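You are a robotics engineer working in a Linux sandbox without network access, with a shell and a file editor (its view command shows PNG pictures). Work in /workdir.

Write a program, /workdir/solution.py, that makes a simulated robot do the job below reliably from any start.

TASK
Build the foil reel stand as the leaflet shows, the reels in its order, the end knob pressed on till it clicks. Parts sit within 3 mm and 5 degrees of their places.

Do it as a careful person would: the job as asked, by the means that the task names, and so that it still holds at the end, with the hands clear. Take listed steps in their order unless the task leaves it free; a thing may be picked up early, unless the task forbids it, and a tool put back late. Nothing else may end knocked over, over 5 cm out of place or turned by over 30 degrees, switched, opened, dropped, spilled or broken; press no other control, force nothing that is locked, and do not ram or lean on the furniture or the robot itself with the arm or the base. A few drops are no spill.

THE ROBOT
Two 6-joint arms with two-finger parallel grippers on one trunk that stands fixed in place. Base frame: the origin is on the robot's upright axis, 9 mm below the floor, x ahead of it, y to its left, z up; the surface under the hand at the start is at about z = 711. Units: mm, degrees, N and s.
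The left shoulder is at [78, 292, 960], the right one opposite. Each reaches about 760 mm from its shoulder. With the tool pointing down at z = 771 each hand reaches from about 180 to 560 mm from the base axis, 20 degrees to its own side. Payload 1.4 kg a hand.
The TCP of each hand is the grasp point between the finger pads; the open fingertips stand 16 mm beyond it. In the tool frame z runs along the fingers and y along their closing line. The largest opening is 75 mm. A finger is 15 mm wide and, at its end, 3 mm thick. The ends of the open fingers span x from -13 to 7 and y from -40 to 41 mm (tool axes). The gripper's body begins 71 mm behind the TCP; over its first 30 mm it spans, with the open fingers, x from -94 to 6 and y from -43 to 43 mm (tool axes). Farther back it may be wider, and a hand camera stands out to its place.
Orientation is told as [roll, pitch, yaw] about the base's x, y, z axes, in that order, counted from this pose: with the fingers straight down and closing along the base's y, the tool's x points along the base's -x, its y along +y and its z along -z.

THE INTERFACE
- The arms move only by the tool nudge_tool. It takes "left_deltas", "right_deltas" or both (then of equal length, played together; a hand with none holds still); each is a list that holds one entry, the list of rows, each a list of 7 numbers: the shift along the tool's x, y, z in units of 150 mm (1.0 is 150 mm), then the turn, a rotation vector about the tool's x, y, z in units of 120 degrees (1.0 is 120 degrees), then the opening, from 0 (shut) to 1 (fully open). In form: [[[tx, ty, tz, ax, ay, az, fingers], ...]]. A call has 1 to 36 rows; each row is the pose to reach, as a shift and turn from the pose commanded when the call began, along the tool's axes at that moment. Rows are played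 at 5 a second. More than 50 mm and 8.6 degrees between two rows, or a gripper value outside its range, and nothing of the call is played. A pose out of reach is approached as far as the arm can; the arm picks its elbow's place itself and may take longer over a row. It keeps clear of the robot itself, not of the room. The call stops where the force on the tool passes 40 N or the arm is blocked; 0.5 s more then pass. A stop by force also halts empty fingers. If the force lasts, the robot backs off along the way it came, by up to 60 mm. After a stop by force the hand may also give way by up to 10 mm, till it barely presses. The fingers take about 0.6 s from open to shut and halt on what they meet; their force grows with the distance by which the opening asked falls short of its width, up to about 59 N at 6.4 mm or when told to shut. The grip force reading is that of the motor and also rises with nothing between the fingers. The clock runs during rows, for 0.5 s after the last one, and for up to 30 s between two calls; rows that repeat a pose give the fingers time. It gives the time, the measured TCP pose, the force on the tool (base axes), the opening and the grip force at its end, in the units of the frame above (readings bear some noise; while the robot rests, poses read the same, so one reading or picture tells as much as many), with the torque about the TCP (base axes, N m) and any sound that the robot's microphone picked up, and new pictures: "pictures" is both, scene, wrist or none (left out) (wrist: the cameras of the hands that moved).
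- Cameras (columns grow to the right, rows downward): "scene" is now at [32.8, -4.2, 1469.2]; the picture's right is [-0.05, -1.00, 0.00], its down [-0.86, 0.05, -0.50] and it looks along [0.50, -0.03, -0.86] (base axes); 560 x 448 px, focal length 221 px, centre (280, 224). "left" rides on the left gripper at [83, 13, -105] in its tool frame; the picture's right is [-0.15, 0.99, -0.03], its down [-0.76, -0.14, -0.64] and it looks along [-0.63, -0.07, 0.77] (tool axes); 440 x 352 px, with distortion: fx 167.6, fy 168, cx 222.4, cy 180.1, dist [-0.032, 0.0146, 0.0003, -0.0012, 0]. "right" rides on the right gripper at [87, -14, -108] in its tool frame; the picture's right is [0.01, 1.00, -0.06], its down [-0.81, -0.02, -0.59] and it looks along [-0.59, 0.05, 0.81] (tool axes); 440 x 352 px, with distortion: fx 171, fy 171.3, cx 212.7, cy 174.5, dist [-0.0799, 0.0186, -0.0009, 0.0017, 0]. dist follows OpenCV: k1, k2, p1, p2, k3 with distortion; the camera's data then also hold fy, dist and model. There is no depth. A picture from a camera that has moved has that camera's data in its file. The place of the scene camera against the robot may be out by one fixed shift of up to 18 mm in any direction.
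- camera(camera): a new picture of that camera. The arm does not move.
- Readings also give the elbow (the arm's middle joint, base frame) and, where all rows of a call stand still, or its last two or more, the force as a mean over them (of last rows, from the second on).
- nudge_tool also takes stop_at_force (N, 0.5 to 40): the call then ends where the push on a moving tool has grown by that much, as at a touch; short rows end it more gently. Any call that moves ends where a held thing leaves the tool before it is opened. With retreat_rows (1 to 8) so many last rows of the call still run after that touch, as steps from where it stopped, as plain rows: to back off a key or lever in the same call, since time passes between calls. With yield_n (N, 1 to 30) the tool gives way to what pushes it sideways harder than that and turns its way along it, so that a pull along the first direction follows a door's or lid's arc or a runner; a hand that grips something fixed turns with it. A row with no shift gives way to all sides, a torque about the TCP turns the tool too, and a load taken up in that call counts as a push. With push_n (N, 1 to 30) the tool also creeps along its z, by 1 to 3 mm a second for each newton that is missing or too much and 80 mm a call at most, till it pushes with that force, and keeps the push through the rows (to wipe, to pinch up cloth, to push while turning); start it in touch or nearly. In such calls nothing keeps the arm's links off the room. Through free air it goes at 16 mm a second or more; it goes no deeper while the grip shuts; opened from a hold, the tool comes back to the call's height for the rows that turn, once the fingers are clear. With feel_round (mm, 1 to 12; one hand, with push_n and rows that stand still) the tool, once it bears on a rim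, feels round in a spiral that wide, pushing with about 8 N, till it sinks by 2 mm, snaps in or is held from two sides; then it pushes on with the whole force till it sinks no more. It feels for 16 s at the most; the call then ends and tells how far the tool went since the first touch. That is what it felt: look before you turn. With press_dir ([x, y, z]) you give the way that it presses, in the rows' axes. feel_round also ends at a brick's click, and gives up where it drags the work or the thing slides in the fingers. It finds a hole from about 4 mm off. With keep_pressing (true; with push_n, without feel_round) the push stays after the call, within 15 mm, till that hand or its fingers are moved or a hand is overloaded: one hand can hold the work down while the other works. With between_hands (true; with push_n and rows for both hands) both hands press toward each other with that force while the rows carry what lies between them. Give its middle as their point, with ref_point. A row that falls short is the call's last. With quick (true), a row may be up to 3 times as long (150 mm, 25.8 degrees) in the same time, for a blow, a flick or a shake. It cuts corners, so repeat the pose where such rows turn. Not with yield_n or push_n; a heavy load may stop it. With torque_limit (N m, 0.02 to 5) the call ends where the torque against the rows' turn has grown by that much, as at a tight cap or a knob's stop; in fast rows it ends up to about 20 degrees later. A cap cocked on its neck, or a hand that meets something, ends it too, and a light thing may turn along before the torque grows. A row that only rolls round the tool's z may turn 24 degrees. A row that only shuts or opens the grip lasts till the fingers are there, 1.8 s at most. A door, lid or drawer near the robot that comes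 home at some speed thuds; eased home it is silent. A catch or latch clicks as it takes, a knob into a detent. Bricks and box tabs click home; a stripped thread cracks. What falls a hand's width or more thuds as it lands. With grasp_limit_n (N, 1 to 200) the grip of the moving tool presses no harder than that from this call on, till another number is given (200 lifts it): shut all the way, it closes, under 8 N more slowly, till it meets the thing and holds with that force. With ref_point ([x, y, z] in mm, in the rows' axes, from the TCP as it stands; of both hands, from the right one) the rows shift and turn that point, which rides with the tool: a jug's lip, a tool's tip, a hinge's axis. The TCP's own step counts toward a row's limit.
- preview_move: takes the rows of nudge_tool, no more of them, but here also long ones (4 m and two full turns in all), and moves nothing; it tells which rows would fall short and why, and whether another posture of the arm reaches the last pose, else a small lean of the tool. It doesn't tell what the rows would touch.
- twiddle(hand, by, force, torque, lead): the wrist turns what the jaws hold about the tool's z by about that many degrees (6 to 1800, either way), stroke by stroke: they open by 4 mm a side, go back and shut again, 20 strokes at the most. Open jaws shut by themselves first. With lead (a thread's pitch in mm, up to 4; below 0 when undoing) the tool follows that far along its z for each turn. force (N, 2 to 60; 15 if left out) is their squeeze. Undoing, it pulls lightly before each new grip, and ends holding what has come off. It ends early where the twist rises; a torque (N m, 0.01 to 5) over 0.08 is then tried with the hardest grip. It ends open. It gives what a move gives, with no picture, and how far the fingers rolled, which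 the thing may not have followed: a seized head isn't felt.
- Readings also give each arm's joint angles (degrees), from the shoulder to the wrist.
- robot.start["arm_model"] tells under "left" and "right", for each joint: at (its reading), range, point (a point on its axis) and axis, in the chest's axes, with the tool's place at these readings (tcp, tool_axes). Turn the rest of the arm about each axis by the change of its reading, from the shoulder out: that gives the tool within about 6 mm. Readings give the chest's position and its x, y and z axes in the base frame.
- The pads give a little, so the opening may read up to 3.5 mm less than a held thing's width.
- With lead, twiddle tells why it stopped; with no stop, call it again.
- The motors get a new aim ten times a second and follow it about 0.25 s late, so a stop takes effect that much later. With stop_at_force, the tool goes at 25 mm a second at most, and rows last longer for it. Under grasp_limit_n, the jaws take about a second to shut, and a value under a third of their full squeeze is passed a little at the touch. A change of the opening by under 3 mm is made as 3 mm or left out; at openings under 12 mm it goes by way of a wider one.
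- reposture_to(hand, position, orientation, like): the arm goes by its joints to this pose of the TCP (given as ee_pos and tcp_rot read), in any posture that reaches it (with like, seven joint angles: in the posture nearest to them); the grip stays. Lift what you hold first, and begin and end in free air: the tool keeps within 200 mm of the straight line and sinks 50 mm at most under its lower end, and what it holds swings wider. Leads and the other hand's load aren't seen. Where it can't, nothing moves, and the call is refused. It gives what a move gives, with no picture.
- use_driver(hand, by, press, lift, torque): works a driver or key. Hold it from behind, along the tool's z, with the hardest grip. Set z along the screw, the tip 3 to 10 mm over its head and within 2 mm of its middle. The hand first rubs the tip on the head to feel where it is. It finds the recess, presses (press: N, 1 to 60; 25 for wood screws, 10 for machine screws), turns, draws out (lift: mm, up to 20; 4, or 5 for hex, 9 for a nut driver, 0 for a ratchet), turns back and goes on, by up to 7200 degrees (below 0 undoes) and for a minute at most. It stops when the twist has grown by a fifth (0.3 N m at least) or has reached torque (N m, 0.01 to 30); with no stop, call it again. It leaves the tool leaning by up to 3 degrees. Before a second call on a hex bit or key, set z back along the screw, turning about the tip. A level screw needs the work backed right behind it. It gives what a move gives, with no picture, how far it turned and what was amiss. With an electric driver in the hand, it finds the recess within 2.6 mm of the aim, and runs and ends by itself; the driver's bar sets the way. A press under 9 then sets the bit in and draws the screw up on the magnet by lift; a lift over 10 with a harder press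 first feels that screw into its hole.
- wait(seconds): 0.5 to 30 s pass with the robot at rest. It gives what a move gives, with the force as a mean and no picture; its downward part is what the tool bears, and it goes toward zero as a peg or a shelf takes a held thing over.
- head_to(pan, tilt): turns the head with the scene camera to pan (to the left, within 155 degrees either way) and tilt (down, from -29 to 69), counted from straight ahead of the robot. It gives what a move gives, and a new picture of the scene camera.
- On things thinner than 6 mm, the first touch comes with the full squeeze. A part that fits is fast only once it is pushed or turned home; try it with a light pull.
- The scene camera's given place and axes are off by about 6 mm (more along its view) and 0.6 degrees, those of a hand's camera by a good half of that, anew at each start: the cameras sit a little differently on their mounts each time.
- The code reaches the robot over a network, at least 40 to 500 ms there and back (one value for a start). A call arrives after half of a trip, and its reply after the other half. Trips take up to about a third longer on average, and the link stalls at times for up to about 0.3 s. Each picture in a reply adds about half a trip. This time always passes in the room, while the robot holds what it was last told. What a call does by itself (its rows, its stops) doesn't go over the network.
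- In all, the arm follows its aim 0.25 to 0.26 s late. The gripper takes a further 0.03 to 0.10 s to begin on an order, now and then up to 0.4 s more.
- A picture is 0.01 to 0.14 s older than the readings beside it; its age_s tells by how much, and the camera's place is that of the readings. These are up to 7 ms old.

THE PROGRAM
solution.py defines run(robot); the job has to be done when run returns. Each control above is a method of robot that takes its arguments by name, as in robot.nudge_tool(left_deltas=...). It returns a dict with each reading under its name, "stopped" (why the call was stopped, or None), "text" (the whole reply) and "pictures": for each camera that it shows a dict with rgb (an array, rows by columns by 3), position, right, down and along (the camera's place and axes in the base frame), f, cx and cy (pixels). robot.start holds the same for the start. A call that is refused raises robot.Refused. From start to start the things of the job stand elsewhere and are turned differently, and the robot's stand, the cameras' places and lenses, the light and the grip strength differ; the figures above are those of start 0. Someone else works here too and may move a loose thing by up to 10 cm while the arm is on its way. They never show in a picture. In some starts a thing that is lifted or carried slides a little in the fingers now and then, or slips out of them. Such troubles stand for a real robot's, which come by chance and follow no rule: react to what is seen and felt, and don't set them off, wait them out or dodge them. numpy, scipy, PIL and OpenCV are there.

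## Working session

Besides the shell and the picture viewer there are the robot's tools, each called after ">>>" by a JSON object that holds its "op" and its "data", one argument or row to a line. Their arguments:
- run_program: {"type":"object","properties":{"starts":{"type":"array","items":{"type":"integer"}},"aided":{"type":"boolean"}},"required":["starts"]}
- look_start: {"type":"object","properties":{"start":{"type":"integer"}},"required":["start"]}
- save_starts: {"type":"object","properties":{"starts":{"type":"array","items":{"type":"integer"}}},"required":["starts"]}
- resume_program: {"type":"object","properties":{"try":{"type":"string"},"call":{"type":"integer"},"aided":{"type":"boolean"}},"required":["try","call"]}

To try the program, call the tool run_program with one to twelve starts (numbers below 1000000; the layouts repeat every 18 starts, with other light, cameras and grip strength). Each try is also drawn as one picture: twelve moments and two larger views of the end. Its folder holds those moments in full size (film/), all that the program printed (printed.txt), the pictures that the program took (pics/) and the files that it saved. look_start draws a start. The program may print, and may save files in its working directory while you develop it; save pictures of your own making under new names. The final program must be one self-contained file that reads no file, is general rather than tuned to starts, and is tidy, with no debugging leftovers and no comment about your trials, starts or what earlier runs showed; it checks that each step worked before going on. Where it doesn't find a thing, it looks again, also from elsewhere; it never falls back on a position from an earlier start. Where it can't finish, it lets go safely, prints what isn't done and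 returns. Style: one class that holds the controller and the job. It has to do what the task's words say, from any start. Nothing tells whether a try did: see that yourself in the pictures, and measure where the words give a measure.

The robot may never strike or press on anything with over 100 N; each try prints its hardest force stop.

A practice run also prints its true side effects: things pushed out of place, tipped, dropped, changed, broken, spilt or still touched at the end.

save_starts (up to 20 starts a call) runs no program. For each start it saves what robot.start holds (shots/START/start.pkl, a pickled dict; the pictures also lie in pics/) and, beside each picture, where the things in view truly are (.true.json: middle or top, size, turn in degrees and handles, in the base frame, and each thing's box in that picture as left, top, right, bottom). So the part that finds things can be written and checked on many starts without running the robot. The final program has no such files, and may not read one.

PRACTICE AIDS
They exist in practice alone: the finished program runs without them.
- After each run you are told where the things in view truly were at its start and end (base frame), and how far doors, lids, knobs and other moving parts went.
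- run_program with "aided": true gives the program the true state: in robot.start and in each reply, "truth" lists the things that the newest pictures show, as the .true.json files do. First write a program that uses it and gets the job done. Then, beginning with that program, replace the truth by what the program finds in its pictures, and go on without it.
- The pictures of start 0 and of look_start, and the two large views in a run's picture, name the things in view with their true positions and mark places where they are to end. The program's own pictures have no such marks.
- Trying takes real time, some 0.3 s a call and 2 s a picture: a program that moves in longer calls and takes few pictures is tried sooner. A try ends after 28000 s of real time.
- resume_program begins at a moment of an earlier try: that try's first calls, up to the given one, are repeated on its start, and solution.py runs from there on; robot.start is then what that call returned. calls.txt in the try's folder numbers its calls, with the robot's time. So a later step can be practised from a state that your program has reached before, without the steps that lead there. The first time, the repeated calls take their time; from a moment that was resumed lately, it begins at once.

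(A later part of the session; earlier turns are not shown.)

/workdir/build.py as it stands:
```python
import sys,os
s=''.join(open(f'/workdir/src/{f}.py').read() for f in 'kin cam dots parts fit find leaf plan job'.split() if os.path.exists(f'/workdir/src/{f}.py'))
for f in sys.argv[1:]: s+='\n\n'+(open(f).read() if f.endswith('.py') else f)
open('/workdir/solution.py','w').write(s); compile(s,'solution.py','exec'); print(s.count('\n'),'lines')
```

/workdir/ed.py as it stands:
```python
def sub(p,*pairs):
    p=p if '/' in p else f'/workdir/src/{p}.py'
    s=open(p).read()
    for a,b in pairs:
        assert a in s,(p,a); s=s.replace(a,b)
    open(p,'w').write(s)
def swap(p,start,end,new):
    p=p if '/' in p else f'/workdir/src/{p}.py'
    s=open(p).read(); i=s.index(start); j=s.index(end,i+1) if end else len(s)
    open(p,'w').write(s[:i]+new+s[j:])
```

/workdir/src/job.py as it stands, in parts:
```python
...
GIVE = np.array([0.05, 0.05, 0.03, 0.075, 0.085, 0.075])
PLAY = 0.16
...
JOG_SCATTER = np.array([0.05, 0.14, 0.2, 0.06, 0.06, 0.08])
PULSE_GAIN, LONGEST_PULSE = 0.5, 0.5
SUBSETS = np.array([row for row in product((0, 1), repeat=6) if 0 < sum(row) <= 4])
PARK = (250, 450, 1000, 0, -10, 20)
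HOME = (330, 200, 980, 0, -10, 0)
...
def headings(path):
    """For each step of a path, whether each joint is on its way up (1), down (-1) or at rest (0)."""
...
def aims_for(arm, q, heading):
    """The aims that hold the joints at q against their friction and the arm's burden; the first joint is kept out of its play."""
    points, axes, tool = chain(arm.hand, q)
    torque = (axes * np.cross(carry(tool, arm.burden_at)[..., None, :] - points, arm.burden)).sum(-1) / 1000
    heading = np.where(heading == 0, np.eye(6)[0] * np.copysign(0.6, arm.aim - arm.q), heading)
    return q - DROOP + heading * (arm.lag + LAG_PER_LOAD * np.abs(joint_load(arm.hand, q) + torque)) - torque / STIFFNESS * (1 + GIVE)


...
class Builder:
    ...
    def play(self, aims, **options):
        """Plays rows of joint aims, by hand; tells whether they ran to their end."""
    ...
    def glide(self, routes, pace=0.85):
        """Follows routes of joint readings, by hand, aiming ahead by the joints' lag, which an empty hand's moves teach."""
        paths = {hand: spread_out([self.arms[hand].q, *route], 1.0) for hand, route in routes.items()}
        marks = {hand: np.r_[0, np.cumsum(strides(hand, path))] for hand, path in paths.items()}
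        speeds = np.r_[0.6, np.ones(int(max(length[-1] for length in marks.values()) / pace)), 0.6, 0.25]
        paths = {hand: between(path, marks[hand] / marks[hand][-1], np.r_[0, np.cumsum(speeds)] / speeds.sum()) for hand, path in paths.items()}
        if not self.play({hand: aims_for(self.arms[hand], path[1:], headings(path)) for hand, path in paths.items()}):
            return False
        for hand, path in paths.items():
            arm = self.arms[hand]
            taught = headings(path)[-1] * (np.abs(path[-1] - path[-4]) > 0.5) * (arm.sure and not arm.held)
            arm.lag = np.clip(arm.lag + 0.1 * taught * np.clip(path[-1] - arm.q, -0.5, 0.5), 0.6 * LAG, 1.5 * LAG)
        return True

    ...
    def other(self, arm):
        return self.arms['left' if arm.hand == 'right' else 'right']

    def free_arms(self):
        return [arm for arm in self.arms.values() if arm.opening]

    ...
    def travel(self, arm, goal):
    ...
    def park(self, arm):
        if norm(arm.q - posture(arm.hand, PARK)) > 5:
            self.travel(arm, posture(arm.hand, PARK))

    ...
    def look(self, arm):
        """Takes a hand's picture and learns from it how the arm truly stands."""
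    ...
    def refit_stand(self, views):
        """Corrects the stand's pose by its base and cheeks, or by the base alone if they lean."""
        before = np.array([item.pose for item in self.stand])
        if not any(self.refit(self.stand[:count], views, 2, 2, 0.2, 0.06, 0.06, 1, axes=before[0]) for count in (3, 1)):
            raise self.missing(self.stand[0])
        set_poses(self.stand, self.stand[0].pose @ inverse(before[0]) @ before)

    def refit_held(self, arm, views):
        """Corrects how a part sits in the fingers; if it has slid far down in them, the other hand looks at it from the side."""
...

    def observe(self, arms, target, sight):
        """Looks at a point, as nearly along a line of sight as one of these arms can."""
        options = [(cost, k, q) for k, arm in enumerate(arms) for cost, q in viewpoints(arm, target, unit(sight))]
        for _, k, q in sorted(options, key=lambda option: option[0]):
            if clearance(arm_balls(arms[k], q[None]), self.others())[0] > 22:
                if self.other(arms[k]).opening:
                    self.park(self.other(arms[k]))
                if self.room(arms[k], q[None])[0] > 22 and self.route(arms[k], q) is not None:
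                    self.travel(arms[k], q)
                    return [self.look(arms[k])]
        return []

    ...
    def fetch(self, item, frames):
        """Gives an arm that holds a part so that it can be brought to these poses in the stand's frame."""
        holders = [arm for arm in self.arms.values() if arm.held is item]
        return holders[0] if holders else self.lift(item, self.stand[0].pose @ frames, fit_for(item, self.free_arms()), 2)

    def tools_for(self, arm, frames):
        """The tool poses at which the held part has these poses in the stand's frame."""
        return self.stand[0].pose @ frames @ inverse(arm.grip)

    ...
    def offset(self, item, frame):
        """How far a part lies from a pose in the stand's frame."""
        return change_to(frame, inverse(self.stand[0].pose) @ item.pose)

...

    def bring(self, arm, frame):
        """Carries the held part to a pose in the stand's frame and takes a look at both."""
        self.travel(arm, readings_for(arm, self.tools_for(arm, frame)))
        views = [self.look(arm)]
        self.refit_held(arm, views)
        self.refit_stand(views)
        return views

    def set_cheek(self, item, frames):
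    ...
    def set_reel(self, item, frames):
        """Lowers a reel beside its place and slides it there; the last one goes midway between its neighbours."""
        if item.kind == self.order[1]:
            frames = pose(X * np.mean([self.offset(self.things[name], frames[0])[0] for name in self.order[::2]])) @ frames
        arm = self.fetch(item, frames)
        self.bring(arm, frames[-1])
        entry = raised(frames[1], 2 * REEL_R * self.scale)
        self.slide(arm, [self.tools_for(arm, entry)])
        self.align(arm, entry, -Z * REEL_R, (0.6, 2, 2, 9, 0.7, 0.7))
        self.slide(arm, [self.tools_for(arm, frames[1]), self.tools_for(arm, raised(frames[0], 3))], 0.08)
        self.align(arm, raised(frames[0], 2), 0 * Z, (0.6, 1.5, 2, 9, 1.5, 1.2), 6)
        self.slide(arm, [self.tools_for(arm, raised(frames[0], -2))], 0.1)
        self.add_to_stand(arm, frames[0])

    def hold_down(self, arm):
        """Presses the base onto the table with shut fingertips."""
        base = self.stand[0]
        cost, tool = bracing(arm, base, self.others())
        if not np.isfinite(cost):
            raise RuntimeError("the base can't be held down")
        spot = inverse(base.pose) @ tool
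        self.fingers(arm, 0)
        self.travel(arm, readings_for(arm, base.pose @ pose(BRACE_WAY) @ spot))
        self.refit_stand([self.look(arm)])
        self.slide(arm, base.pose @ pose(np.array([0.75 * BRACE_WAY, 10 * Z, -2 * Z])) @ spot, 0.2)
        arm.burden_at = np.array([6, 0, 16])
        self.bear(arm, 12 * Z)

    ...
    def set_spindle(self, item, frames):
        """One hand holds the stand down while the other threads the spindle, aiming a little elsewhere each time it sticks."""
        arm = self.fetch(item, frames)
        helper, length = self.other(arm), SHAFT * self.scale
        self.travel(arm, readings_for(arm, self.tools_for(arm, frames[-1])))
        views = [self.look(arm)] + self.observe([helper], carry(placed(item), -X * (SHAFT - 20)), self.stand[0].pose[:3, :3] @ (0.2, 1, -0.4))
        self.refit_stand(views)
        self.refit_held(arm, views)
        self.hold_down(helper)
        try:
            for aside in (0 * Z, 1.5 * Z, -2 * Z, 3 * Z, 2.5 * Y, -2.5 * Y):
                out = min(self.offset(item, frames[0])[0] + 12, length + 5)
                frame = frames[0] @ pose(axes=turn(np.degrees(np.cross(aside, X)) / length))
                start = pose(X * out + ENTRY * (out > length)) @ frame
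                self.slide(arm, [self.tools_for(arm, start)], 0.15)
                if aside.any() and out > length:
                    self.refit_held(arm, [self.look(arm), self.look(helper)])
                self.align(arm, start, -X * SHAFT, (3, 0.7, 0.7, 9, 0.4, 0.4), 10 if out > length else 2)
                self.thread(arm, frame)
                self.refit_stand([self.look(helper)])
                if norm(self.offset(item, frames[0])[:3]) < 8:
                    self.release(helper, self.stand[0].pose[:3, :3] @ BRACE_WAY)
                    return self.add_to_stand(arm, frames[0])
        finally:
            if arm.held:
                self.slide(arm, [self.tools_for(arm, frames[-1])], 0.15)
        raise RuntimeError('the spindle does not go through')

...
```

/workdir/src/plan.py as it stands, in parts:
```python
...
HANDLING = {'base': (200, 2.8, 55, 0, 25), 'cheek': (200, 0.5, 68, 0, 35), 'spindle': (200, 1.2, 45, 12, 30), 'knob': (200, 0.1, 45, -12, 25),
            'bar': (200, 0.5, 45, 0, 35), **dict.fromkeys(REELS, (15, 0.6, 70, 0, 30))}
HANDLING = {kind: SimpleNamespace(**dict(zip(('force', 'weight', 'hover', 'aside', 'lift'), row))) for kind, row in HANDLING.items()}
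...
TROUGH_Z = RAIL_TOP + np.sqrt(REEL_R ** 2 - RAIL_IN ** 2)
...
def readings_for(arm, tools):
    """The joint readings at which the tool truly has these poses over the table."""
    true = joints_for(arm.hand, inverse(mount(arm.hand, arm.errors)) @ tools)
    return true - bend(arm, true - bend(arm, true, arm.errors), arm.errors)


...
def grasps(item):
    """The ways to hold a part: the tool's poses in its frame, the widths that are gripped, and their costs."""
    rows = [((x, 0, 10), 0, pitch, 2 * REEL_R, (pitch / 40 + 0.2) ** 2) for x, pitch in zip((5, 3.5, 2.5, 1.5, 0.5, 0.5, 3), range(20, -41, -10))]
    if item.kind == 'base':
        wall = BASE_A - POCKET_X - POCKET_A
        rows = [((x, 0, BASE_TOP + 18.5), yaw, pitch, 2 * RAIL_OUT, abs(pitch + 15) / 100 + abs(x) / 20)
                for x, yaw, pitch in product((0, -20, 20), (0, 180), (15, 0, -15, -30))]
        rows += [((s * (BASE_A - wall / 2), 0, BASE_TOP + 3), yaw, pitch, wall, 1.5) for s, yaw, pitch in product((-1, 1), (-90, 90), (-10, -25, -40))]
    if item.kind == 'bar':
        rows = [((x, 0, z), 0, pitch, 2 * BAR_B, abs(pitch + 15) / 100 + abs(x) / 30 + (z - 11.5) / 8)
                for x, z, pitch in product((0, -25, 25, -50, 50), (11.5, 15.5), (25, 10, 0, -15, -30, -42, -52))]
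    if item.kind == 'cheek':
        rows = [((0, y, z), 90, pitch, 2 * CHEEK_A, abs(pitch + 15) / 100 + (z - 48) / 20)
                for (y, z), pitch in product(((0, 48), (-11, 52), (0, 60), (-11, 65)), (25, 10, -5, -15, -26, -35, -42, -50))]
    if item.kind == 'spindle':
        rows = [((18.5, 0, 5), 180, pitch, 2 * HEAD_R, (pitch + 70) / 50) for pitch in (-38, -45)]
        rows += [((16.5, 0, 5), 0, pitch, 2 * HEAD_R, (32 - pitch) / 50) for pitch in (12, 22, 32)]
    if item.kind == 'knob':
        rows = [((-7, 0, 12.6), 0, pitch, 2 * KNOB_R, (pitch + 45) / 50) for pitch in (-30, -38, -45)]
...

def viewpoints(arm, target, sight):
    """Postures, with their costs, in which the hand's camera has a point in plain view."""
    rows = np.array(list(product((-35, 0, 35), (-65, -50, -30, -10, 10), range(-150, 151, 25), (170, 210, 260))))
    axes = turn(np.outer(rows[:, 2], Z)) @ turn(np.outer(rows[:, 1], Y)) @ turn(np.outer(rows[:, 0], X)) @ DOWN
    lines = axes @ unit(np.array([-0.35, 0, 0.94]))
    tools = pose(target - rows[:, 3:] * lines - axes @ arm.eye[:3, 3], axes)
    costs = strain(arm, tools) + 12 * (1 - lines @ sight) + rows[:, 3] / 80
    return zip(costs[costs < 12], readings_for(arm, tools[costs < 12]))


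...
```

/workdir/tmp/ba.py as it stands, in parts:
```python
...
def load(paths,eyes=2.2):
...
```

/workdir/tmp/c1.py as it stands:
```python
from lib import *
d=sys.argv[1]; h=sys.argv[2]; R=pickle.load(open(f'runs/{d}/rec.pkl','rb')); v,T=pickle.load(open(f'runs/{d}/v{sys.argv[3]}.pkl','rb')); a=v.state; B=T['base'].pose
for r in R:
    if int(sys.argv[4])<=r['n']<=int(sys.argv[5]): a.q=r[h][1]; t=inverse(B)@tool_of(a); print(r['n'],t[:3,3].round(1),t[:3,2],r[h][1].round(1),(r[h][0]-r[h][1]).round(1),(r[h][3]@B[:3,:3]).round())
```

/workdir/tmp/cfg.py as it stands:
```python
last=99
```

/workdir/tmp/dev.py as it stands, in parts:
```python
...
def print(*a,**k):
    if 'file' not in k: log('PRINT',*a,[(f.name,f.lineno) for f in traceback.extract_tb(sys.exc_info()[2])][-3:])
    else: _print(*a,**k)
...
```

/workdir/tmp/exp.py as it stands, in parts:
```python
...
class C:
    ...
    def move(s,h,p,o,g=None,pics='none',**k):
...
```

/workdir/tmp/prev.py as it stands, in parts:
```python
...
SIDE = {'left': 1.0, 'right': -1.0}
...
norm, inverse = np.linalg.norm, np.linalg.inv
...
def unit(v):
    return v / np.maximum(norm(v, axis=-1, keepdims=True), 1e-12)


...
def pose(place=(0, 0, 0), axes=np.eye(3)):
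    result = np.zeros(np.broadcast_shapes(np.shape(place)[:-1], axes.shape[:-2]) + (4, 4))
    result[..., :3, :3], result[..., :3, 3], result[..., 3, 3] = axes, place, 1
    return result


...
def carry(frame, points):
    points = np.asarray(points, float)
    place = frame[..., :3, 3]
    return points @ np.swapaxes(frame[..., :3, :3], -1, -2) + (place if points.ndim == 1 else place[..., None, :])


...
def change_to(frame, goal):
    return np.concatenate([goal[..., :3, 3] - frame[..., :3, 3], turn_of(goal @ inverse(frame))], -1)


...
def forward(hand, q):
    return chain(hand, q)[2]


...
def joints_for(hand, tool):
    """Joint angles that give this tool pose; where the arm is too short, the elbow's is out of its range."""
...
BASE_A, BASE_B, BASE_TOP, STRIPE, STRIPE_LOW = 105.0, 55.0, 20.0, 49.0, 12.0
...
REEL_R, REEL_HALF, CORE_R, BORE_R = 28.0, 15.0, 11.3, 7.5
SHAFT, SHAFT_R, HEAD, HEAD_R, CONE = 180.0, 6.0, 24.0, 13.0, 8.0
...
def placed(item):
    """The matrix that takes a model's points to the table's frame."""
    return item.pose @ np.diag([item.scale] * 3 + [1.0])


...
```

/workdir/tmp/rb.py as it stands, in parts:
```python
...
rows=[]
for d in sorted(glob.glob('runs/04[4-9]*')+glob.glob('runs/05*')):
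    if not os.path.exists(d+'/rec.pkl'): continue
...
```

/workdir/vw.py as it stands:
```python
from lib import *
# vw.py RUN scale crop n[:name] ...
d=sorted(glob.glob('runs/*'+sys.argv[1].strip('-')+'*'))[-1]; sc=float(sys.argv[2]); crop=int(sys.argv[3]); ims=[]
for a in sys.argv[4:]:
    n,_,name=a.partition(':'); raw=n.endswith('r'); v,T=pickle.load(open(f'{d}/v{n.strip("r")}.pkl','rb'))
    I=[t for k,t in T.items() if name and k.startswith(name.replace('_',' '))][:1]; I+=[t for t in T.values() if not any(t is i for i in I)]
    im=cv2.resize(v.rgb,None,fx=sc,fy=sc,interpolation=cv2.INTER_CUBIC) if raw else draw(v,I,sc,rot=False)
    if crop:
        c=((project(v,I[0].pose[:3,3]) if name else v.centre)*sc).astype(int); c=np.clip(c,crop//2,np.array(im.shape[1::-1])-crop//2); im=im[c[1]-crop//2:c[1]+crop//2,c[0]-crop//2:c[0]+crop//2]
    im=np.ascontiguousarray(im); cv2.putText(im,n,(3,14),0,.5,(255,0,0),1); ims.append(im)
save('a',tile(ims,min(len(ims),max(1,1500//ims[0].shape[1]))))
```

```bash
cd /workdir && cat > tmp/e90.py <<'E'
from ed import *
sub('plan',
("""def viewpoints(arm, target, sight):
    \"\"\"Postures, with their costs, in which the hand's camera has a point in plain view.\"\"\"
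""","""def viewpoints(arm, target, sight, span):
    \"\"\"Postures, with their costs, in which the hand's camera has a point in plain view, and a span runs across its picture.\"\"\"
"""),
("""12 * (1 - lines @ sight) + rows[:, 3] / 80
""","""12 * (1 - lines @ sight) + rows[:, 3] / 80 + (4 * np.cross(lines, axes[:, :, 1]) @ span / rows[:, 3]) ** 2
"""),
("'bar': (200, 0.5, 45, 0, 35)","'bar': (40, 0.5, 45, 0, 35)"),
("abs(x) / 30 + (z - 11.5) / 8)","abs(x) / 30 + (z - 11.5) ** 2 / 9)"),
("(11.5, 15.5), (25, 10, 0","(11.5, 13.5, 15.5), (25, 10, 0"))
sub('job',
("""    def observe(self, arms, target, sight):
        \"\"\"Looks at a point, as nearly along a line of sight as one of these arms can.\"\"\"
        options = [(cost, k, q) for k, arm in enumerate(arms) for cost, q in viewpoints(arm, target, unit(sight))]
""","""    def observe(self, arms, target, sight, span=0 * Z):
        \"\"\"Looks at a point from a new place, as nearly along a line of sight as one of these arms can.\"\"\"
        options = [(cost, k, q) for k, arm in enumerate(arms) for cost, q in viewpoints(arm, target, unit(sight), span)
                   if norm(q - arm.seen_at) > 10]
"""),
("""    def bring(self, arm, frame):
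        \"\"\"Carries the held part to a pose in the stand's frame and takes a look at both.\"\"\"
        self.travel(arm, readings_for(arm, self.tools_for(arm, frame)))
        views = [self.look(arm)]
        self.refit_held(arm, views)
        self.refit_stand(views)
        return views
""","""    def bring(self, arm, frame, watched=None):
        \"\"\"Carries the held part to a pose in the stand's frame and looks at both; the other hand may watch a point of the part.\"\"\"
        self.travel(arm, readings_for(arm, self.tools_for(arm, frame)))
        views = [self.look(arm)]
        if watched is not None:
            sight = self.stand[0].pose[:3, :3] @ (-0.2 * SIDE[arm.hand], 1, -0.4)
            views += self.observe([self.other(arm)], carry(self.stand[0].pose @ frame, watched), sight)
        self.refit_stand(views)
        self.refit_held(arm, views)
"""),
("""        self.travel(arm, readings_for(arm, self.tools_for(arm, frames[-1])))
        views = [self.look(arm)] + self.observe([helper], carry(placed(item), -X * (SHAFT - 20)), self.stand[0].pose[:3, :3] @ (0.2, 1, -0.4))
        self.refit_stand(views)
        self.refit_held(arm, views)
""","""        self.bring(arm, frames[-1], X * (20 - length))
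"""),
("""        if item.kind == self.order[1]:
            frames = pose(X * np.mean([self.offset(self.things[name], frames[0])[0] for name in self.order[::2]])) @ frames
        arm = self.fetch(item, frames)
        self.bring(arm, frames[-1])
""","""        last = item.kind == self.order[1]
        if last:
            frames = pose(X * np.mean([self.offset(self.things[name], frames[0])[0] for name in self.order[::2]])) @ frames
        arm = self.fetch(item, frames)
        self.bring(arm, frames[-1], -45 * Z if last else None)
        self.park(self.other(arm))
"""))
E
PYTHONPATH=. python3 tmp/e90.py && cat go.sh && ./go.sh 6 049 && cat tmp/cfg.py
```

```text
#!/bin/bash
# go.sh LAST [batch [codefile]]  (checkpoint is chosen by the joints)
cd /workdir; echo "last=$1" > tmp/cfg.py; [ -n "$2" ] && echo "ck='/workdir/runs/$2*/ck_*.pkl'" >> tmp/cfg.py; [ -n "$3" ] && echo "code=open('/workdir/$3').read()" >> tmp/cfg.py; python3 build.py tmp/dev.py; python3 -m pyflakes solution.py 2>/dev/null | head
2150 lines
last=6
ck='/workdir/runs/049*/ck_*.pkl'
```

```bash
cd /workdir && cat > tmp/e91.py <<'E'
from ed import *
sub('job',
("""        self.refit_stand(views)
        self.refit_held(arm, views)

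    def set_cheek""","""        self.refit_held(arm, views)
        self.refit_stand(views)

    def set_cheek"""),
("""        base = self.stand[0]
        for aside in (0.3, 0, 0.6):
            for view in self.observe(self.free_arms(), carry(base.pose, Z * (TROUGH_Z + REEL_R)), base.pose[:3, :3] @ (0, aside, -1)):
""","""        base, axes = self.stand[0], self.stand[0].pose[:3, :3]
        for aside in (0.3, 0, 0.6, -0.3):
            for view in self.observe(self.free_arms(), carry(base.pose, Z * (TROUGH_Z + REEL_R)), axes @ (0, aside, -1), axes @ X * BASE_A):
"""))
E
PYTHONPATH=. python3 tmp/e91.py && ./go.sh 6 04[89]
```

```text
2150 lines
```

>>> {"op": "resume_program", "data": {
  "try": "049_start124",
  "call": 148,
  "aided": true
}}

```text
start 124: the program ran to its end; ended at 365 s after 27 calls; force stops 0; side effects: none; picture: runs/050_start124/film.png
truly, at the start (base frame, mm): reel stand base middle [484.0, -262.0, 720.0], turned 160.0 degrees; stand cheek middle [558.0, 112.0, 764.0], turned -99.0 degrees; stand cheek middle [547.0, 43.0, 764.0], turned -99.0 degrees; copper foil reel middle [391.0, 51.0, 739.0], turned -109.0 degrees; silver foil reel middle [410.0, 174.0, 739.0], turned 143.0 degrees; red foil reel middle [382.0, -10.0, 739.0], turned -109.0 degrees; dark foil reel middle [401.0, 112.0, 739.0], turned -109.0 degrees; steel spindle middle [301.0, -338.0, 726.0], turned -9.0 degrees; top bar middle [265.0, -217.0, 714.0], turned 80.0 degrees; blue end knob middle [332.0, -136.0, 722.0], turned 81.0 degrees
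truly, at the end (base frame, mm): reel stand base middle [475.0, -120.0, 720.0], turned -100.0 degrees; stand cheek middle [487.0, -48.0, 764.0], turned -100.0 degrees; stand cheek middle [461.0, -193.0, 765.0], turned -100.0 degrees; copper foil reel middle [483.0, -71.0, 757.0], turned -10.0 degrees; silver foil reel middle [477.0, -105.0, 757.0], turned 170.0 degrees; red foil reel middle [471.0, -138.0, 757.0], turned -10.0 degrees; dark foil reel middle [466.0, -170.0, 757.0], turned 170.0 degrees; steel spindle middle [301.0, -338.0, 726.0], turned -9.0 degrees; top bar middle [265.0, -217.0, 714.0], turned 80.0 degrees; blue end knob middle [332.0, -136.0, 722.0], turned 81.0 degrees; leaflet middle [772.0, -158.0, 837.0], turned -100.0 degrees
```

```bash
cd /workdir && ./lg 124; ls runs/050_start124/v*
```

```text
runs/050_start124
 /workdir/runs/049_start124/ck_148.pkl
 == CK 148 silver t 308.1
 148 offset silver [-263.2 -113 -18.2 0.2 -0.7 -178.8]
 150 fit base 0.82/295 0.86/292 [0 -0.1 0.2 0 0 -0.2]
 150 gauge [0.3 -1 0.4] 
 150 offset copper [-34.6 0.4 0.5 0 0 0 ]
 150 offset red [33.5 0.4 0.5 0 0 0 ]
 152 fit silver 0.90/95 [0.1 0.4 -0.1 0 0 -0.1]
 156 settle [0.4 0.9 1.5 0.2 0.2 0.1] 3 ->1.2
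 157 fingers right 0 54.6 11.5 [1.4 0 0.3]
 158 slide [3.2 -1.1 -3.3 -0.2 -0.5 -0.1]
 162 fit silver 0.92/124 [-1.2 2.4 -0.2 0.2 -1.3 0.4]
 162 fit base 0.90/456 0.89/455 [-0.1 -0.2 0 0 0 0 ]
 166 settle [-1.3 2.4 -0.8 0.1 0.5 0.2] 2 ->0.6
 170 settle [0 -0.8 -1.2 0 0.4 -0.1] 3 ->0.8
 172 fingers right 69.6 69.4 0.1 [-0.3 0.3 0 ]
 173 slide [1.1 -1.8 -2.2 -0.3 -0.2 0 ]
 174 fit base 0.99/224 [2 1.1 -0.3 -0.2 0.1 0 ]
 174 fit silver 0.95/15 [-0.8 0.3 0.7 0 -0.1 -0.1]
 174 offset silver [-0.8 0.3 0.7 0 -0.1 -0.1]
 == CK 174 spindle t 364.2
runs/050_start124/v150.pkl
runs/050_start124/v152.pkl
runs/050_start124/v160.pkl
runs/050_start124/v162.pkl
runs/050_start124/v174.pkl
```

>>> {"op": "resume_program", "data": {
  "try": "048_start130",
  "call": 136,
  "aided": true
}}

```text
start 130: the program ran to its end; ended at 382 s after 37 calls; force stops 0; side effects: none; picture: runs/051_start130/film.png
truly, at the start (base frame, mm): reel stand base middle [445.0, -272.0, 722.0], turned 103.0 degrees; stand cheek middle [513.0, 100.0, 767.0], turned -101.0 degrees; stand cheek middle [500.0, 31.0, 767.0], turned -101.0 degrees; copper foil reel middle [344.0, 45.0, 741.0], turned 71.0 degrees; silver foil reel middle [368.0, 167.0, 741.0], turned -104.0 degrees; red foil reel middle [333.0, -16.0, 741.0], turned 102.0 degrees; dark foil reel middle [356.0, 106.0, 741.0], turned 71.0 degrees; steel spindle middle [239.0, -340.0, 728.0], turned -11.0 degrees; top bar middle [285.0, -296.0, 716.0], turned -99.0 degrees; blue end knob middle [278.0, -140.0, 724.0], turned 159.0 degrees; leaflet middle [711.0, -241.0, 841.0], turned -109.0 degrees
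truly, at the end (base frame, mm): reel stand base middle [407.0, -179.0, 722.0], turned -102.0 degrees; stand cheek middle [422.0, -109.0, 767.0], turned -102.0 degrees; stand cheek middle [390.0, -251.0, 767.0], turned -102.0 degrees; copper foil reel middle [417.0, -132.0, 759.0], turned -12.0 degrees; silver foil reel middle [410.0, -165.0, 760.0], turned 168.0 degrees; red foil reel middle [402.0, -198.0, 759.0], turned 168.0 degrees; dark foil reel middle [396.0, -229.0, 759.0], turned -11.0 degrees; steel spindle middle [239.0, -340.0, 728.0], turned -11.0 degrees; top bar middle [285.0, -296.0, 716.0], turned -99.0 degrees; blue end knob middle [278.0, -140.0, 724.0], turned 159.0 degrees; leaflet middle [711.0, -241.0, 841.0], turned -109.0 degrees
```

```bash
cd /workdir && ./lg 130 | tail -22; ./py vw.py 050_start124 1.7 0 160 162
```

```text
 141 look left 75 [2 -2.5 -0.3 -0.7 -0.4 0 ]
 141 fit base 0.90/302 0.91/299 [-0.8 0 0.2 0 0 0 ]
 143 settle [1 -0.5 1.2 -0.4 -0.2 0.2] 1 ->0.9
 144 fingers left 0 55.0 13.8 [1.7 -0.8 0.6]
 150 settle [0.5 2.8 2.1 0 0.1 0.2] 5 ->1.5
 151 fingers left 70.0 70.0 0.1 [0 0 0.1]
 155 fit base 0.84/279 0.85/281 [1.1 0.1 -0.2 0 0 0.2]
 155 gauge [1.3 0.3 0.2] 
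 155 offset copper [-33.9 0.1 0.5 0 0 0 ]
 155 offset red [34.6 0.1 0.5 0 0 0 ]
 158 fit silver 0.95/106 [0.1 0.4 -0.2 0 0 0 ]
 159 settle [-0.1 -0.2 -0.9 -0.1 0.1 0.2] 0 ->0.9
 160 fingers right 0 54.3 11.9 [0.2 0.1 -0.6]
 165 fit silver 0.97/132 [1.1 1.9 -1.2 0.2 -0.4 0.3]
 165 fit base 0.96/411 [-0.6 -0.3 -0.2 0 -0.1 0 ]
 167 settle [0.2 0 0.7 -0.1 0.3 -0.1] 0 ->0.5
 168 settle [0.4 -0.1 -0.9 -0.3 0.3 -0.1] 0 ->0.6
 170 fingers right 69.3 69.3 0.1 [0.5 0 -0.1]
 172 fit base 0.99/233 [0.8 0.9 -0.3 0 0 -0.3]
 172 fit silver 0.97/18 [-0.4 0.3 0.4 0 -0.1 -0.1]
 172 offset silver [-0.4 0.3 0.4 0 -0.1 -0.1]
 == CK 172 spindle t 380.8
```

View /workdir/tmp/a.png

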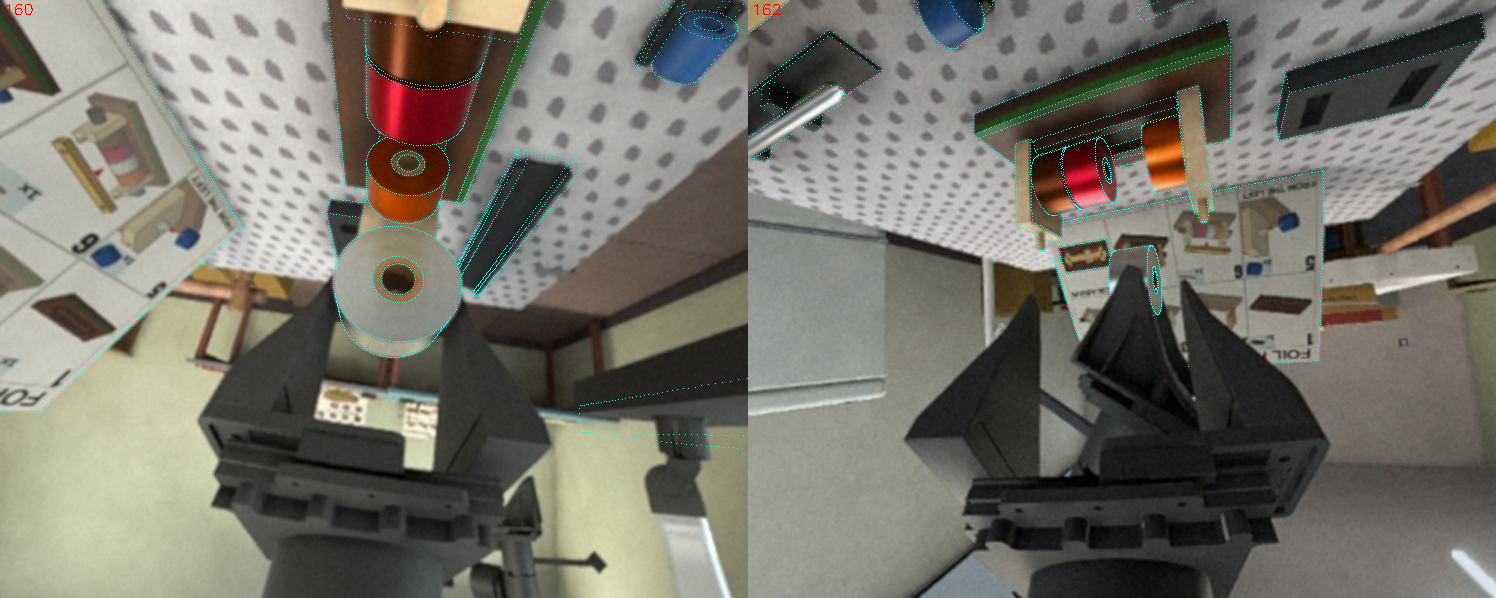

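```bash
cd /workdir && ./py tmp/c1.py 050_start124 right 160 159 172; sed -n '/def look/,/def survey/p' src/job.py
```

```text
159 [-14.4  -2.  163.4] [-0.5  -0.01 -0.87] [ 19.6  35.4  84.5  45.3  63.1 -54.5] [-0.4  1.4  0.6 -2.1 -0.2 -0.1] [-1.  0.  1.]
161 [-15.7   0.4 163.5] [-0.5   0.   -0.86] [ 19.6  35.4  84.5  44.5  63.1 -54.5] [-0.4  1.4  0.6 -1.3 -0.3 -0.1] [ 0. -0.  1.]
163 [-15.7   0.5 163.5] [-0.5   0.   -0.86] [ 19.6  35.4  84.5  44.5  63.1 -54.5] [-0.4  1.4  0.6 -1.3 -0.3 -0.1] [-0.  1.  2.]
164 [-13.3   3.9 120.2] [-0.48  0.   -0.88] [ 19.6  39.6  87.7  38.   64.3 -55.4] [-0.2  1.8  0.3 -1.1  1.  -1. ] [-0.  1.  0.]
165 [-16.1   2.9 120.2] [-0.49  0.   -0.87] [ 19.9  39.7  87.6  37.8  64.2 -55.2] [ 0.4 -0.6 -0.2 -0.  -0.1 -0. ] [ 0.  1. -0.]
166 [-15.3   1.  119.8] [-0.48 -0.   -0.88] [ 20.   39.7  87.6  38.2  64.2 -55.2] [ 0.4 -0.5 -0.3 -0.4 -0.1 -0. ] [-1.  0.  0.]
167 [-16.2   2.1  63.4] [-0.48  0.   -0.88] [ 20.   45.8  91.2  28.3  64.2 -55.3] [ 0.2  1.7  0.3 -1.1 -0.3 -0. ] [-0. -0.  1.]
168 [-14.1   1.6  62.8] [-0.48  0.   -0.88] [ 20.   45.8  91.2  28.6  64.7 -55.3] [ 0.4 -0.5 -0.2 -0.5 -0.4  0. ] [ 0. -0. -1.]
169 [-16.2   3.1  63.4] [-0.48  0.   -0.87] [ 20.   45.8  91.2  28.1  64.3 -55.3] [ 0.4 -0.5 -0.2  0.1 -0.  -0. ] [-0.  0. -1.]
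170 [-15.6   2.8  63.1] [-0.48  0.   -0.88] [ 20.   45.8  91.2  28.2  64.5 -55.3] [ 0.4 -0.5 -0.2 -0.  -0.3 -0. ] [ 0.  1. -1.]
171 [-15.2   1.7  61.1] [-0.48 -0.   -0.88] [ 20.   46.1  91.2  28.2  64.5 -55.2] [ 0.2  2.  -0.4 -0.4 -2.  -0.1] [ 2. -2.  2.]
172 [-15.4   1.4  61.1] [-0.48 -0.   -0.88] [ 20.   46.1  91.2  28.2  64.3 -55.2] [ 0.4 -0.3 -0.2 -0.1  0.2 -0. ] [ 0.  1. -1.]
    def look(self, arm):
        """Takes a hand's picture and learns from it how the arm truly stands."""
        if abs(arm.aim[0] - arm.q[0]) < 1.8 * PLAY:
            self.play({arm.hand: [aims_for(arm, arm.q, np.zeros(6))]})
        view = self.hand_view(arm)
        kept = np.r_[np.ones(24), np.full(6, 0.8 * np.exp(-norm(arm.q - arm.seen_at) / 30))]
        outward = 0.3 * (stretch(arm.q) - stretch(arm.seen_at)) * np.cross(chain(arm.hand, arm.q)[1][1], Z)
        arm.errors, arm.seen_at = arm.errors * kept, arm.q
        arm.doubt = arm.doubt * np.outer(kept, kept) + np.diag((1 - kept ** 2) * ERROR_SPREAD ** 2)
        arm.doubt[12:15, 12:15] += np.outer(outward, outward)
        if view.match:
            _, camera, slope = true_poses(arm, arm.errors)
            surprise = change_to(camera, view.pose)
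            spread = slope @ arm.doubt @ slope.T + 2 * inverse(view.match.firmness) + np.diag(VIEW_SPREAD ** 2)
            gain = arm.doubt @ slope.T @ inverse(spread * max(1, surprise @ np.linalg.solve(spread, surprise) / 25))
            arm.errors, arm.doubt = arm.errors + gain @ surprise, arm.doubt - gain @ slope @ arm.doubt
        tool, view.pose, _ = true_poses(arm, arm.errors)
        if arm.held:
            arm.held.pose = tool @ arm.grip
        view.hands = [hand_of(other) for other in self.arms.values()]
        balance(view)
        return view

    def overview(self):
        """A new picture of the scene camera."""
        view = view_of(self.robot.camera(camera='scene')['pictures']['scene'])
        view.pose, view.hands = self.scene.pose, [model(arm) for arm in self.arms.values() for model in (hand_of, limbs_of)]
        view.spots = find_spots(view, 900)
        balance(view)
        return view

    def survey(self):
```

```bash
cd /workdir && cat src/cam.py | sed -n 1,45p; cat > tmp/cr.py <<'E'
from lib import *
rows=[]
for d in sorted(glob.glob('runs/049*')+glob.glob('runs/05*')):
    for f in glob.glob(d+'/v*.pkl'):
        v,T=pickle.load(open(f,'rb')); a=v.state
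        if not a: continue
        q=joints_for(a.hand,v.given@inverse(a.eye)); drive=a.aim-q; q[0]-=np.clip(drive[0],-PLAY,PLAY); q=q-GIVE*drive
        rows.append(np.r_[q-a.q,norm(change_to(forward(a.hand,q),forward(a.hand,a.q))[:3]),bool(a.held)])
        if rows[-1][6]>1.5: print(f,rows[-1].round(2),(a.aim-a.q).round(1))
A=np.array(rows); print(len(A),np.percentile(np.abs(A),[50,90,97,99],axis=0).round(3).tolist())
E
./py tmp/cr.py | tail -40
```

```text
# Cameras. A camera's frame has x to the picture's right, y down and z along its view.
def view_of(picture):
    """A picture with its lens and the pose that the robot gives for its camera."""
    u, _, vt = np.linalg.svd(np.array([picture['right'], picture['down'], picture['along']], float).T)
    dist = picture.get('dist')
    view = SimpleNamespace(
        rgb=np.asarray(picture['rgb'], np.float32), given=pose(picture['position'], u @ vt),
        focal=np.array([picture['f'], picture.get('fy', picture['f'])]), centre=np.array([picture['cx'], picture['cy']]) - 0.5,
        dist=np.zeros(5) if dist is None else np.asarray(dist, float), state=None, hands=[])
    view.pose = view.given.copy()
    view.size = np.array(view.rgb.shape[1::-1])
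    corners = rays(view, np.array([[0, 0], [1, 0], [0, 1], [1, 1]]) * view.size)
    view.widest = 1.05 * (corners[:, :2] ** 2).sum(1).max()
    return view


def rays(view, pixels):
    """Directions, in the camera's frame and with z = 1, of these pixels."""
    matrix = np.array([[view.focal[0], 0, view.centre[0]], [0, view.focal[1], view.centre[1]], [0, 0, 1]])
    flat = cv2.undistortPointsIter(np.asarray(pixels, float).reshape(-1, 1, 2), matrix, view.dist, None, None, (1, 20, 0))
    return np.c_[flat.reshape(-1, 2), np.ones(len(flat))]


def pixels_of(view, local):
    """Pixels of points given in the camera's frame; far outside the picture for those out of view."""
    depth = np.maximum(local[..., 2], 1e-3)
    x, y = local[..., 0] / depth, local[..., 1] / depth
    k1, k2, p1, p2, k3 = view.dist
    out = x * x + y * y > view.widest
    x, y = np.where(out, 0, x), np.where(out, 0, y)
    r = x * x + y * y
    gain = 1 + r * (k1 + r * (k2 + r * k3))
    bent = np.stack([x * gain + 2 * p1 * x * y + p2 * (r + 2 * x * x), y * gain + p1 * (r + 2 * y * y) + 2 * p2 * x * y], -1)
    return np.where(out[..., None], -1000.0, bent * view.focal + view.centre)


def project(view, points):
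    return pixels_of(view, carry(inverse(view.pose), points))


def pixel_grid(view, step):
    return np.stack(np.meshgrid(np.arange(0, view.size[0], step), np.arange(0, view.size[1], step)), -1) + (step - 1) / 2


runs/049_start130/v26.pkl [-0.02 -0.04  0.02 -0.53  0.19  0.28  2.46  0.  ] [ 0.6  1.7 -1.1 -2.   1.6  1.2]
runs/049_start131/v61.pkl [ 0.05 -0.03  0.05 -0.45  0.01  0.12  1.86  1.  ] [-0.5  1.2  0.8 -2.3 -0.1 -0.2]
runs/049_start131/v136.pkl [-0.05 -0.01 -0.09 -0.33 -0.19  0.02  2.06  0.  ] [-0.6  1.6  0.8 -1.7  0.1 -0.2]
runs/049_start131/v240.pkl [-0.14 -0.16  0.3  -0.66 -0.14  0.01  1.81  0.  ] [-0.6  1.7  0.2 -1.2  0.5  0.7]
runs/049_start131/v56.pkl [-0.15 -0.07  0.19 -0.58 -0.    0.03  2.11  0.  ] [-0.6  1.5  1.1 -2.1  0.3  0.9]
runs/049_start131/v49.pkl [-0.06 -0.01 -0.   -0.35 -0.16  0.03  1.59  1.  ] [ 0.4  0.6  0.2 -2.4 -0.7 -0.4]
runs/049_start131/v433.pkl [ 0.03 -0.1   0.08 -0.56 -0.06  0.02  2.02  0.  ] [-0.5  1.6  0.5 -1.4  1.2  0.1]
runs/049_start131/v80.pkl [ 0.09 -0.12  0.25 -0.62  0.    0.05  1.86  0.  ] [ 0.3  1.4  1.3 -2.4 -0.4  0. ]
runs/049_start131/v435.pkl [-0.04 -0.05 -0.02 -0.37 -0.18  0.06  1.98  0.  ] [-0.7  1.4  0.9 -2.  -0.9 -0.1]
runs/049_start131/v392.pkl [-0.17 -0.08  0.1  -0.43 -0.18  0.02  1.89  0.  ] [-0.6  1.5  0.9 -1.9  1.  -0.4]
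runs/049_start132/v333.pkl [-0.02  0.06  0.03 -0.49 -0.11 -0.25  1.7   0.  ] [ 0.7  1.5  0.6 -2.1 -1.3 -1. ]
runs/049_start132/v289.pkl [ 0.02  0.06 -0.12 -0.36  0.07  0.07  2.1   0.  ] [ 0.6  1.9  0.5 -2.  -0.6 -0.2]
runs/049_start132/v116.pkl [-0.03  0.03 -0.04 -0.39 -0.07 -0.03  1.81  1.  ] [ 0.3  1.1  1.  -2.1 -0.3  0.1]
runs/049_start132/v238.pkl [ 0.03  0.02  0.07 -0.61  0.07  0.05  2.04  1.  ] [-0.3  1.5  0.7 -2.4  0.4 -0.4]
runs/049_start132/v76.pkl [ 0.05 -0.02  0.11 -0.52  0.05  0.11  1.59  0.  ] [-0.3  1.7  0.4 -2.   0.2 -0.5]
runs/049_start132/v42.pkl [ 0.02  0.04 -0.06 -0.62  0.09  0.01  2.84  0.  ] [-0.4  1.7  0.5 -1.7  0.5  0.2]
runs/049_start132/v211.pkl [ 0.04 -0.    0.08 -0.62  0.08  0.06  2.04  0.  ] [-0.7  2.   0.3 -1.9  0.2  0. ]
runs/049_start132/v139.pkl [ 0.04 -0.02  0.18 -0.86  0.06  0.05  2.54  0.  ] [-0.4  1.2  1.6 -2.4  0.5 -0.5]
runs/049_start132/v286.pkl [ 0.03  0.06 -0.12 -0.57  0.2   0.06  3.03  0.  ] [ 0.6  2.1  0.  -2.1  1.3  1. ]
runs/049_start132/v92.pkl [-0.02  0.06  0.05 -0.84  0.05 -0.01  2.62  0.  ] [-0.4  1.6  0.4 -1.9  0.6 -0. ]
runs/049_start132/v100.pkl [-0.04  0.06 -0.05 -0.5  -0.04 -0.02  2.15  1.  ] [-0.4  1.5  0.7 -2.3 -0.1  0.3]
runs/049_start132/v418.pkl [-0.    0.09 -0.02 -0.65 -0.07 -0.04  2.3   0.  ] [-0.6  1.4  0.5 -2.1 -0.9 -0.2]
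runs/049_start132/v284.pkl [ 0.01  0.02 -0.09 -0.43  0.    0.55  2.01  1.  ] [ 0.7  0.9  0.5 -2.4 -2.7  1.7]
runs/049_start132/v48.pkl [ 0.04  0.02 -0.1  -0.37  0.1   0.04  2.28  1.  ] [-0.7  1.3  0.8 -2.4  0.1 -0.2]
runs/049_start132/v228.pkl [-0.13  0.04 -0.04 -0.45 -0.02  0.06  1.73  0.  ] [-0.8  1.9  0.  -1.3  0.9 -0.5]
runs/049_start132/v60.pkl [ 0.1  -0.03  0.04 -0.81 -0.    0.06  3.53  0.  ] [ 0.8  1.4  0.9 -2.2 -0.8 -0.1]
runs/049_start132/v26.pkl [-0.   -0.03  0.1  -0.52  0.04  0.1   1.62  0.  ] [ 0.4  1.8 -1.3 -2.4  0.9  0.9]
runs/049_start132/v252.pkl [-0.05  0.03 -0.06  0.08 -0.67 -0.02  1.55  0.  ] [-0.6 -2.4  1.2 -1.6 -1.9  1.1]
runs/049_start132/v374.pkl [-0.02  0.02 -0.05 -0.43 -0.01 -0.01  2.07  0.  ] [-0.4  1.2  1.1 -2.3 -0.6 -0.1]
runs/049_start132/v179.pkl [-0.03  0.01 -0.04 -0.55 -0.02 -0.06  2.61  0.  ] [-0.7  1.6  0.7 -2.1 -0.2 -0.5]
runs/049_start132/v191.pkl [-0.02 -0.02 -0.01 -0.35 -0.06  0.01  1.58  0.  ] [-0.5  1.6  0.4 -1.6  1.   0.2]
runs/050_start124/v162.pkl [ 0.02 -0.02 -0.02 -0.52 -0.11 -0.01  2.46  0.  ] [-0.4  1.5  0.8 -2.2  0.8 -0.5]
runs/050_start124/v160.pkl [ 0.    0.02  0.13 -0.68 -0.03  0.01  2.11  1.  ] [-0.4  1.4  0.6 -2.1 -0.2 -0.1]
runs/050_start124/v152.pkl [ 0.01 -0.06  0.23 -0.68  0.01 -0.03  1.79  0.  ] [-0.5  1.7  0.9 -2.2 -0.4 -0.3]
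runs/050_start124/v150.pkl [ 0.02  0.1  -0.08  0.24 -0.38 -0.19  1.57  0.  ] [-0.8  2.  -1.7  1.7 -1.9 -1.2]
runs/051_start130/v138.pkl [-0.   -0.04  0.08 -0.53  0.03  0.09  1.96  0.  ] [-0.4  1.2  0.8 -1.8 -1.  -0.5]
runs/051_start130/v163.pkl [-0.06  0.01  0.12 -0.66  0.02 -0.01  2.14  1.  ] [-0.4  1.1  0.9 -2.1 -0.9 -0.7]
runs/051_start130/v141.pkl [-0.04  0.03  0.02 -0.61 -0.02 -0.13  2.4   0.  ] [-0.7  1.5  1.1 -2.4  0.2  0. ]
runs/051_start130/v165.pkl [-0.03 -0.04  0.09 -0.87 -0.03 -0.14  2.87  0.  ] [-0.4  1.3  0.8 -2.3  0.8 -0. ]
496 [[0.027, 0.045, 0.088, 0.231, 0.069, 0.051, 0.945, 0.0], [0.073, 0.116, 0.215, 0.614, 0.219, 0.299, 2.257, 1.0], [0.126, 0.159, 0.297, 0.782, 0.35, 0.516, 2.875, 1.0], [0.157, 0.219, 0.425, 0.875, 0.43, 0.595, 3.354, 1.0]]
```

```bash
cd /workdir && head -12 runs/050_start124/calls.txt | cut -c1-200; cat > tmp/cr2.py <<'E'
from lib import *
A=[];B=[]
for d in sorted(glob.glob('runs/04[6-9]*')):
    if not os.path.exists(d+'/rec.pkl'): continue
    R=pickle.load(open(d+'/rec.pkl','rb'))
    for h in SIDE:
        for r0,r1,r2,r3 in zip(R,R[1:],R[2:],R[3:]):
            if not np.allclose(r0[h][0],r1[h][0]) and np.allclose(r1[h][0],r2[h][0]):
                A.append(np.r_[r2[h][1]-r1[h][1],r1[h][0]-r1[h][1],r1[h][1]-r0[h][1],r2['n']-r1['n']])
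                if np.allclose(r2[h][0],r3[h][0]): B.append(r3[h][1]-r2[h][1])
A=np.array(A);B=np.array(B); np.set_printoptions(precision=2,suppress=True)
print(len(A)); print(np.percentile(A[:,:6]*np.sign(A[:,6:12]),[10,50,90,99],axis=0)); print(np.percentile(np.abs(B),[50,90,99],axis=0))
for j in range(6):
  for s in (-1,1):
    m=s*A[:,6+j]>0.5; print(j,s,m.sum(),np.percentile(s*A[m,j],[10,50,90]),np.percentile(s*(A[m,6+j]-A[m,j]),[10,50,90]))
E
./py tmp/cr2.py
```

```text
1 2.4 s nudge_tool
2 3.3 s reposture_to
3 4.2 s reposture_to
4 5.4 s head_to
5 10.7 s nudge_tool
6 10.8 s camera
7 11.1 s camera
8 16.1 s nudge_tool
9 16.2 s camera
10 16.6 s camera
11 19.8 s nudge_tool
12 20.0 s camera
857
[[-0.02 -0.02 -0.02 -0.   -0.01 -0.01]
 [ 0.01  0.01  0.01  0.1   0.04  0.12]
 [ 0.1   0.12  0.11  0.46  0.23  0.52]
 [ 0.27  0.31  0.3   0.81  0.4   0.81]]
[[0.   0.   0.   0.   0.   0.  ]
 [0.02 0.01 0.01 0.02 0.03 0.01]
 [0.05 0.04 0.04 0.08 0.11 0.05]]
0 -1 509 [-0.02  0.02  0.13] [0.53 0.68 0.91]
0 1 47 [-0.01 -0.    0.04] [0.52 0.62 0.75]
1 -1 633 [-0.02  0.01  0.14] [0.89 1.21 1.87]
1 1 126 [-0.01  0.    0.06] [1.02 1.37 3.82]
2 -1 187 [-0.02  0.01  0.17] [0.95 1.2  1.55]
2 1 513 [-0.02  0.01  0.14] [0.66 0.95 1.4 ]
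3 -1 116 [-0.    0.59  0.79] [0.68 1.23 1.72]
3 1 621 [0.   0.11 0.3 ] [0.85 1.18 1.57]
4 -1 453 [-0.01  0.1   0.27] [0.82 1.12 1.42]
4 1 233 [-0.01  0.05  0.23] [0.83 1.08 1.41]
5 -1 267 [-0.01  0.13  0.67] [0.58 0.85 1.16]
5 1 426 [0.02 0.2  0.43] [0.58 0.83 1.14]
```

```bash
cd /workdir && cat > tmp/e92.py <<'E'
from ed import *
sub('job',
("""        if not self.play({hand: aims_for(self.arms[hand], path[1:], headings(path)) for hand, path in paths.items()}):
""","""        aims = {hand: aims_for(self.arms[hand], path[1:], headings(path)) for hand, path in paths.items()}
        if not self.play({hand: np.pad(rows, ((0, RESTING_ROWS), (0, 0)), 'edge') for hand, rows in aims.items()}):
"""),
("PULSE_GAIN, LONGEST_PULSE = 0.5, 0.5\n","PULSE_GAIN, LONGEST_PULSE = 0.5, 0.5\nRESTING_ROWS = 3  # The wrist takes this long to come to rest after a move.\n"))
E
PYTHONPATH=. python3 tmp/e92.py && sed -n '/def survey/,/def find_all/p' src/job.py && ./go.sh 99
```

```text
    def survey(self):
        """Looks over the table with all cameras, maps the cloth's spots and measures both arms' errors; each time from elsewhere."""
        shift = SURVEY_SHIFTS[self.surveys % len(SURVEY_SHIFTS)]
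        self.things, self.surveys = {}, self.surveys + 1
        for arm in self.arms.values():
            arm.errors = ERROR_MEAN - TABLE * (np.arange(30) == 14)
        self.glide({hand: [posture(hand, PARK)] for hand in SIDE})
        for hand, arm in self.arms.items():
            self.reposture(arm, posture(hand, PARK))
        scene = view_of(self.robot.head_to(pan=float(shift[5]), tilt=60)['pictures']['scene'])
        scene.pose[2, 3] -= TABLE
        scene.spots = find_spots(scene, 900)
        self.marks = on_level(scene.pose, scene.spots)[:, :2]
        scene.match = SimpleNamespace(spots=np.arange(len(self.marks)), marks=np.arange(len(self.marks)))
        views = []
        for stops in zip(SURVEY, SURVEY[::-1]):
            self.glide({hand: [posture(hand, stop + shift)] for hand, stop in zip(SIDE, stops)})
            views += [view for view in map(self.hand_view, self.arms.values()) if view.match]
        self.marks, found = survey_fit(scene, views, self.marks, TABLE)
        for hand, arm in self.arms.items():
            arm.errors, arm.doubt = found[hand]
        for view in views:
            view.state.errors = self.arms[view.state.hand].errors
            view.hands = [hand_of(view.state)]
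        for view in [scene] + views:
            balance(view)
        self.scene, self.depth = scene, table_depth(self.marks)
        self.things['trunk'] = thing('trunk', pose(found['left'][0][12:15]))
        return [scene] + views

    def find_all(self, views):
2152 lines
```

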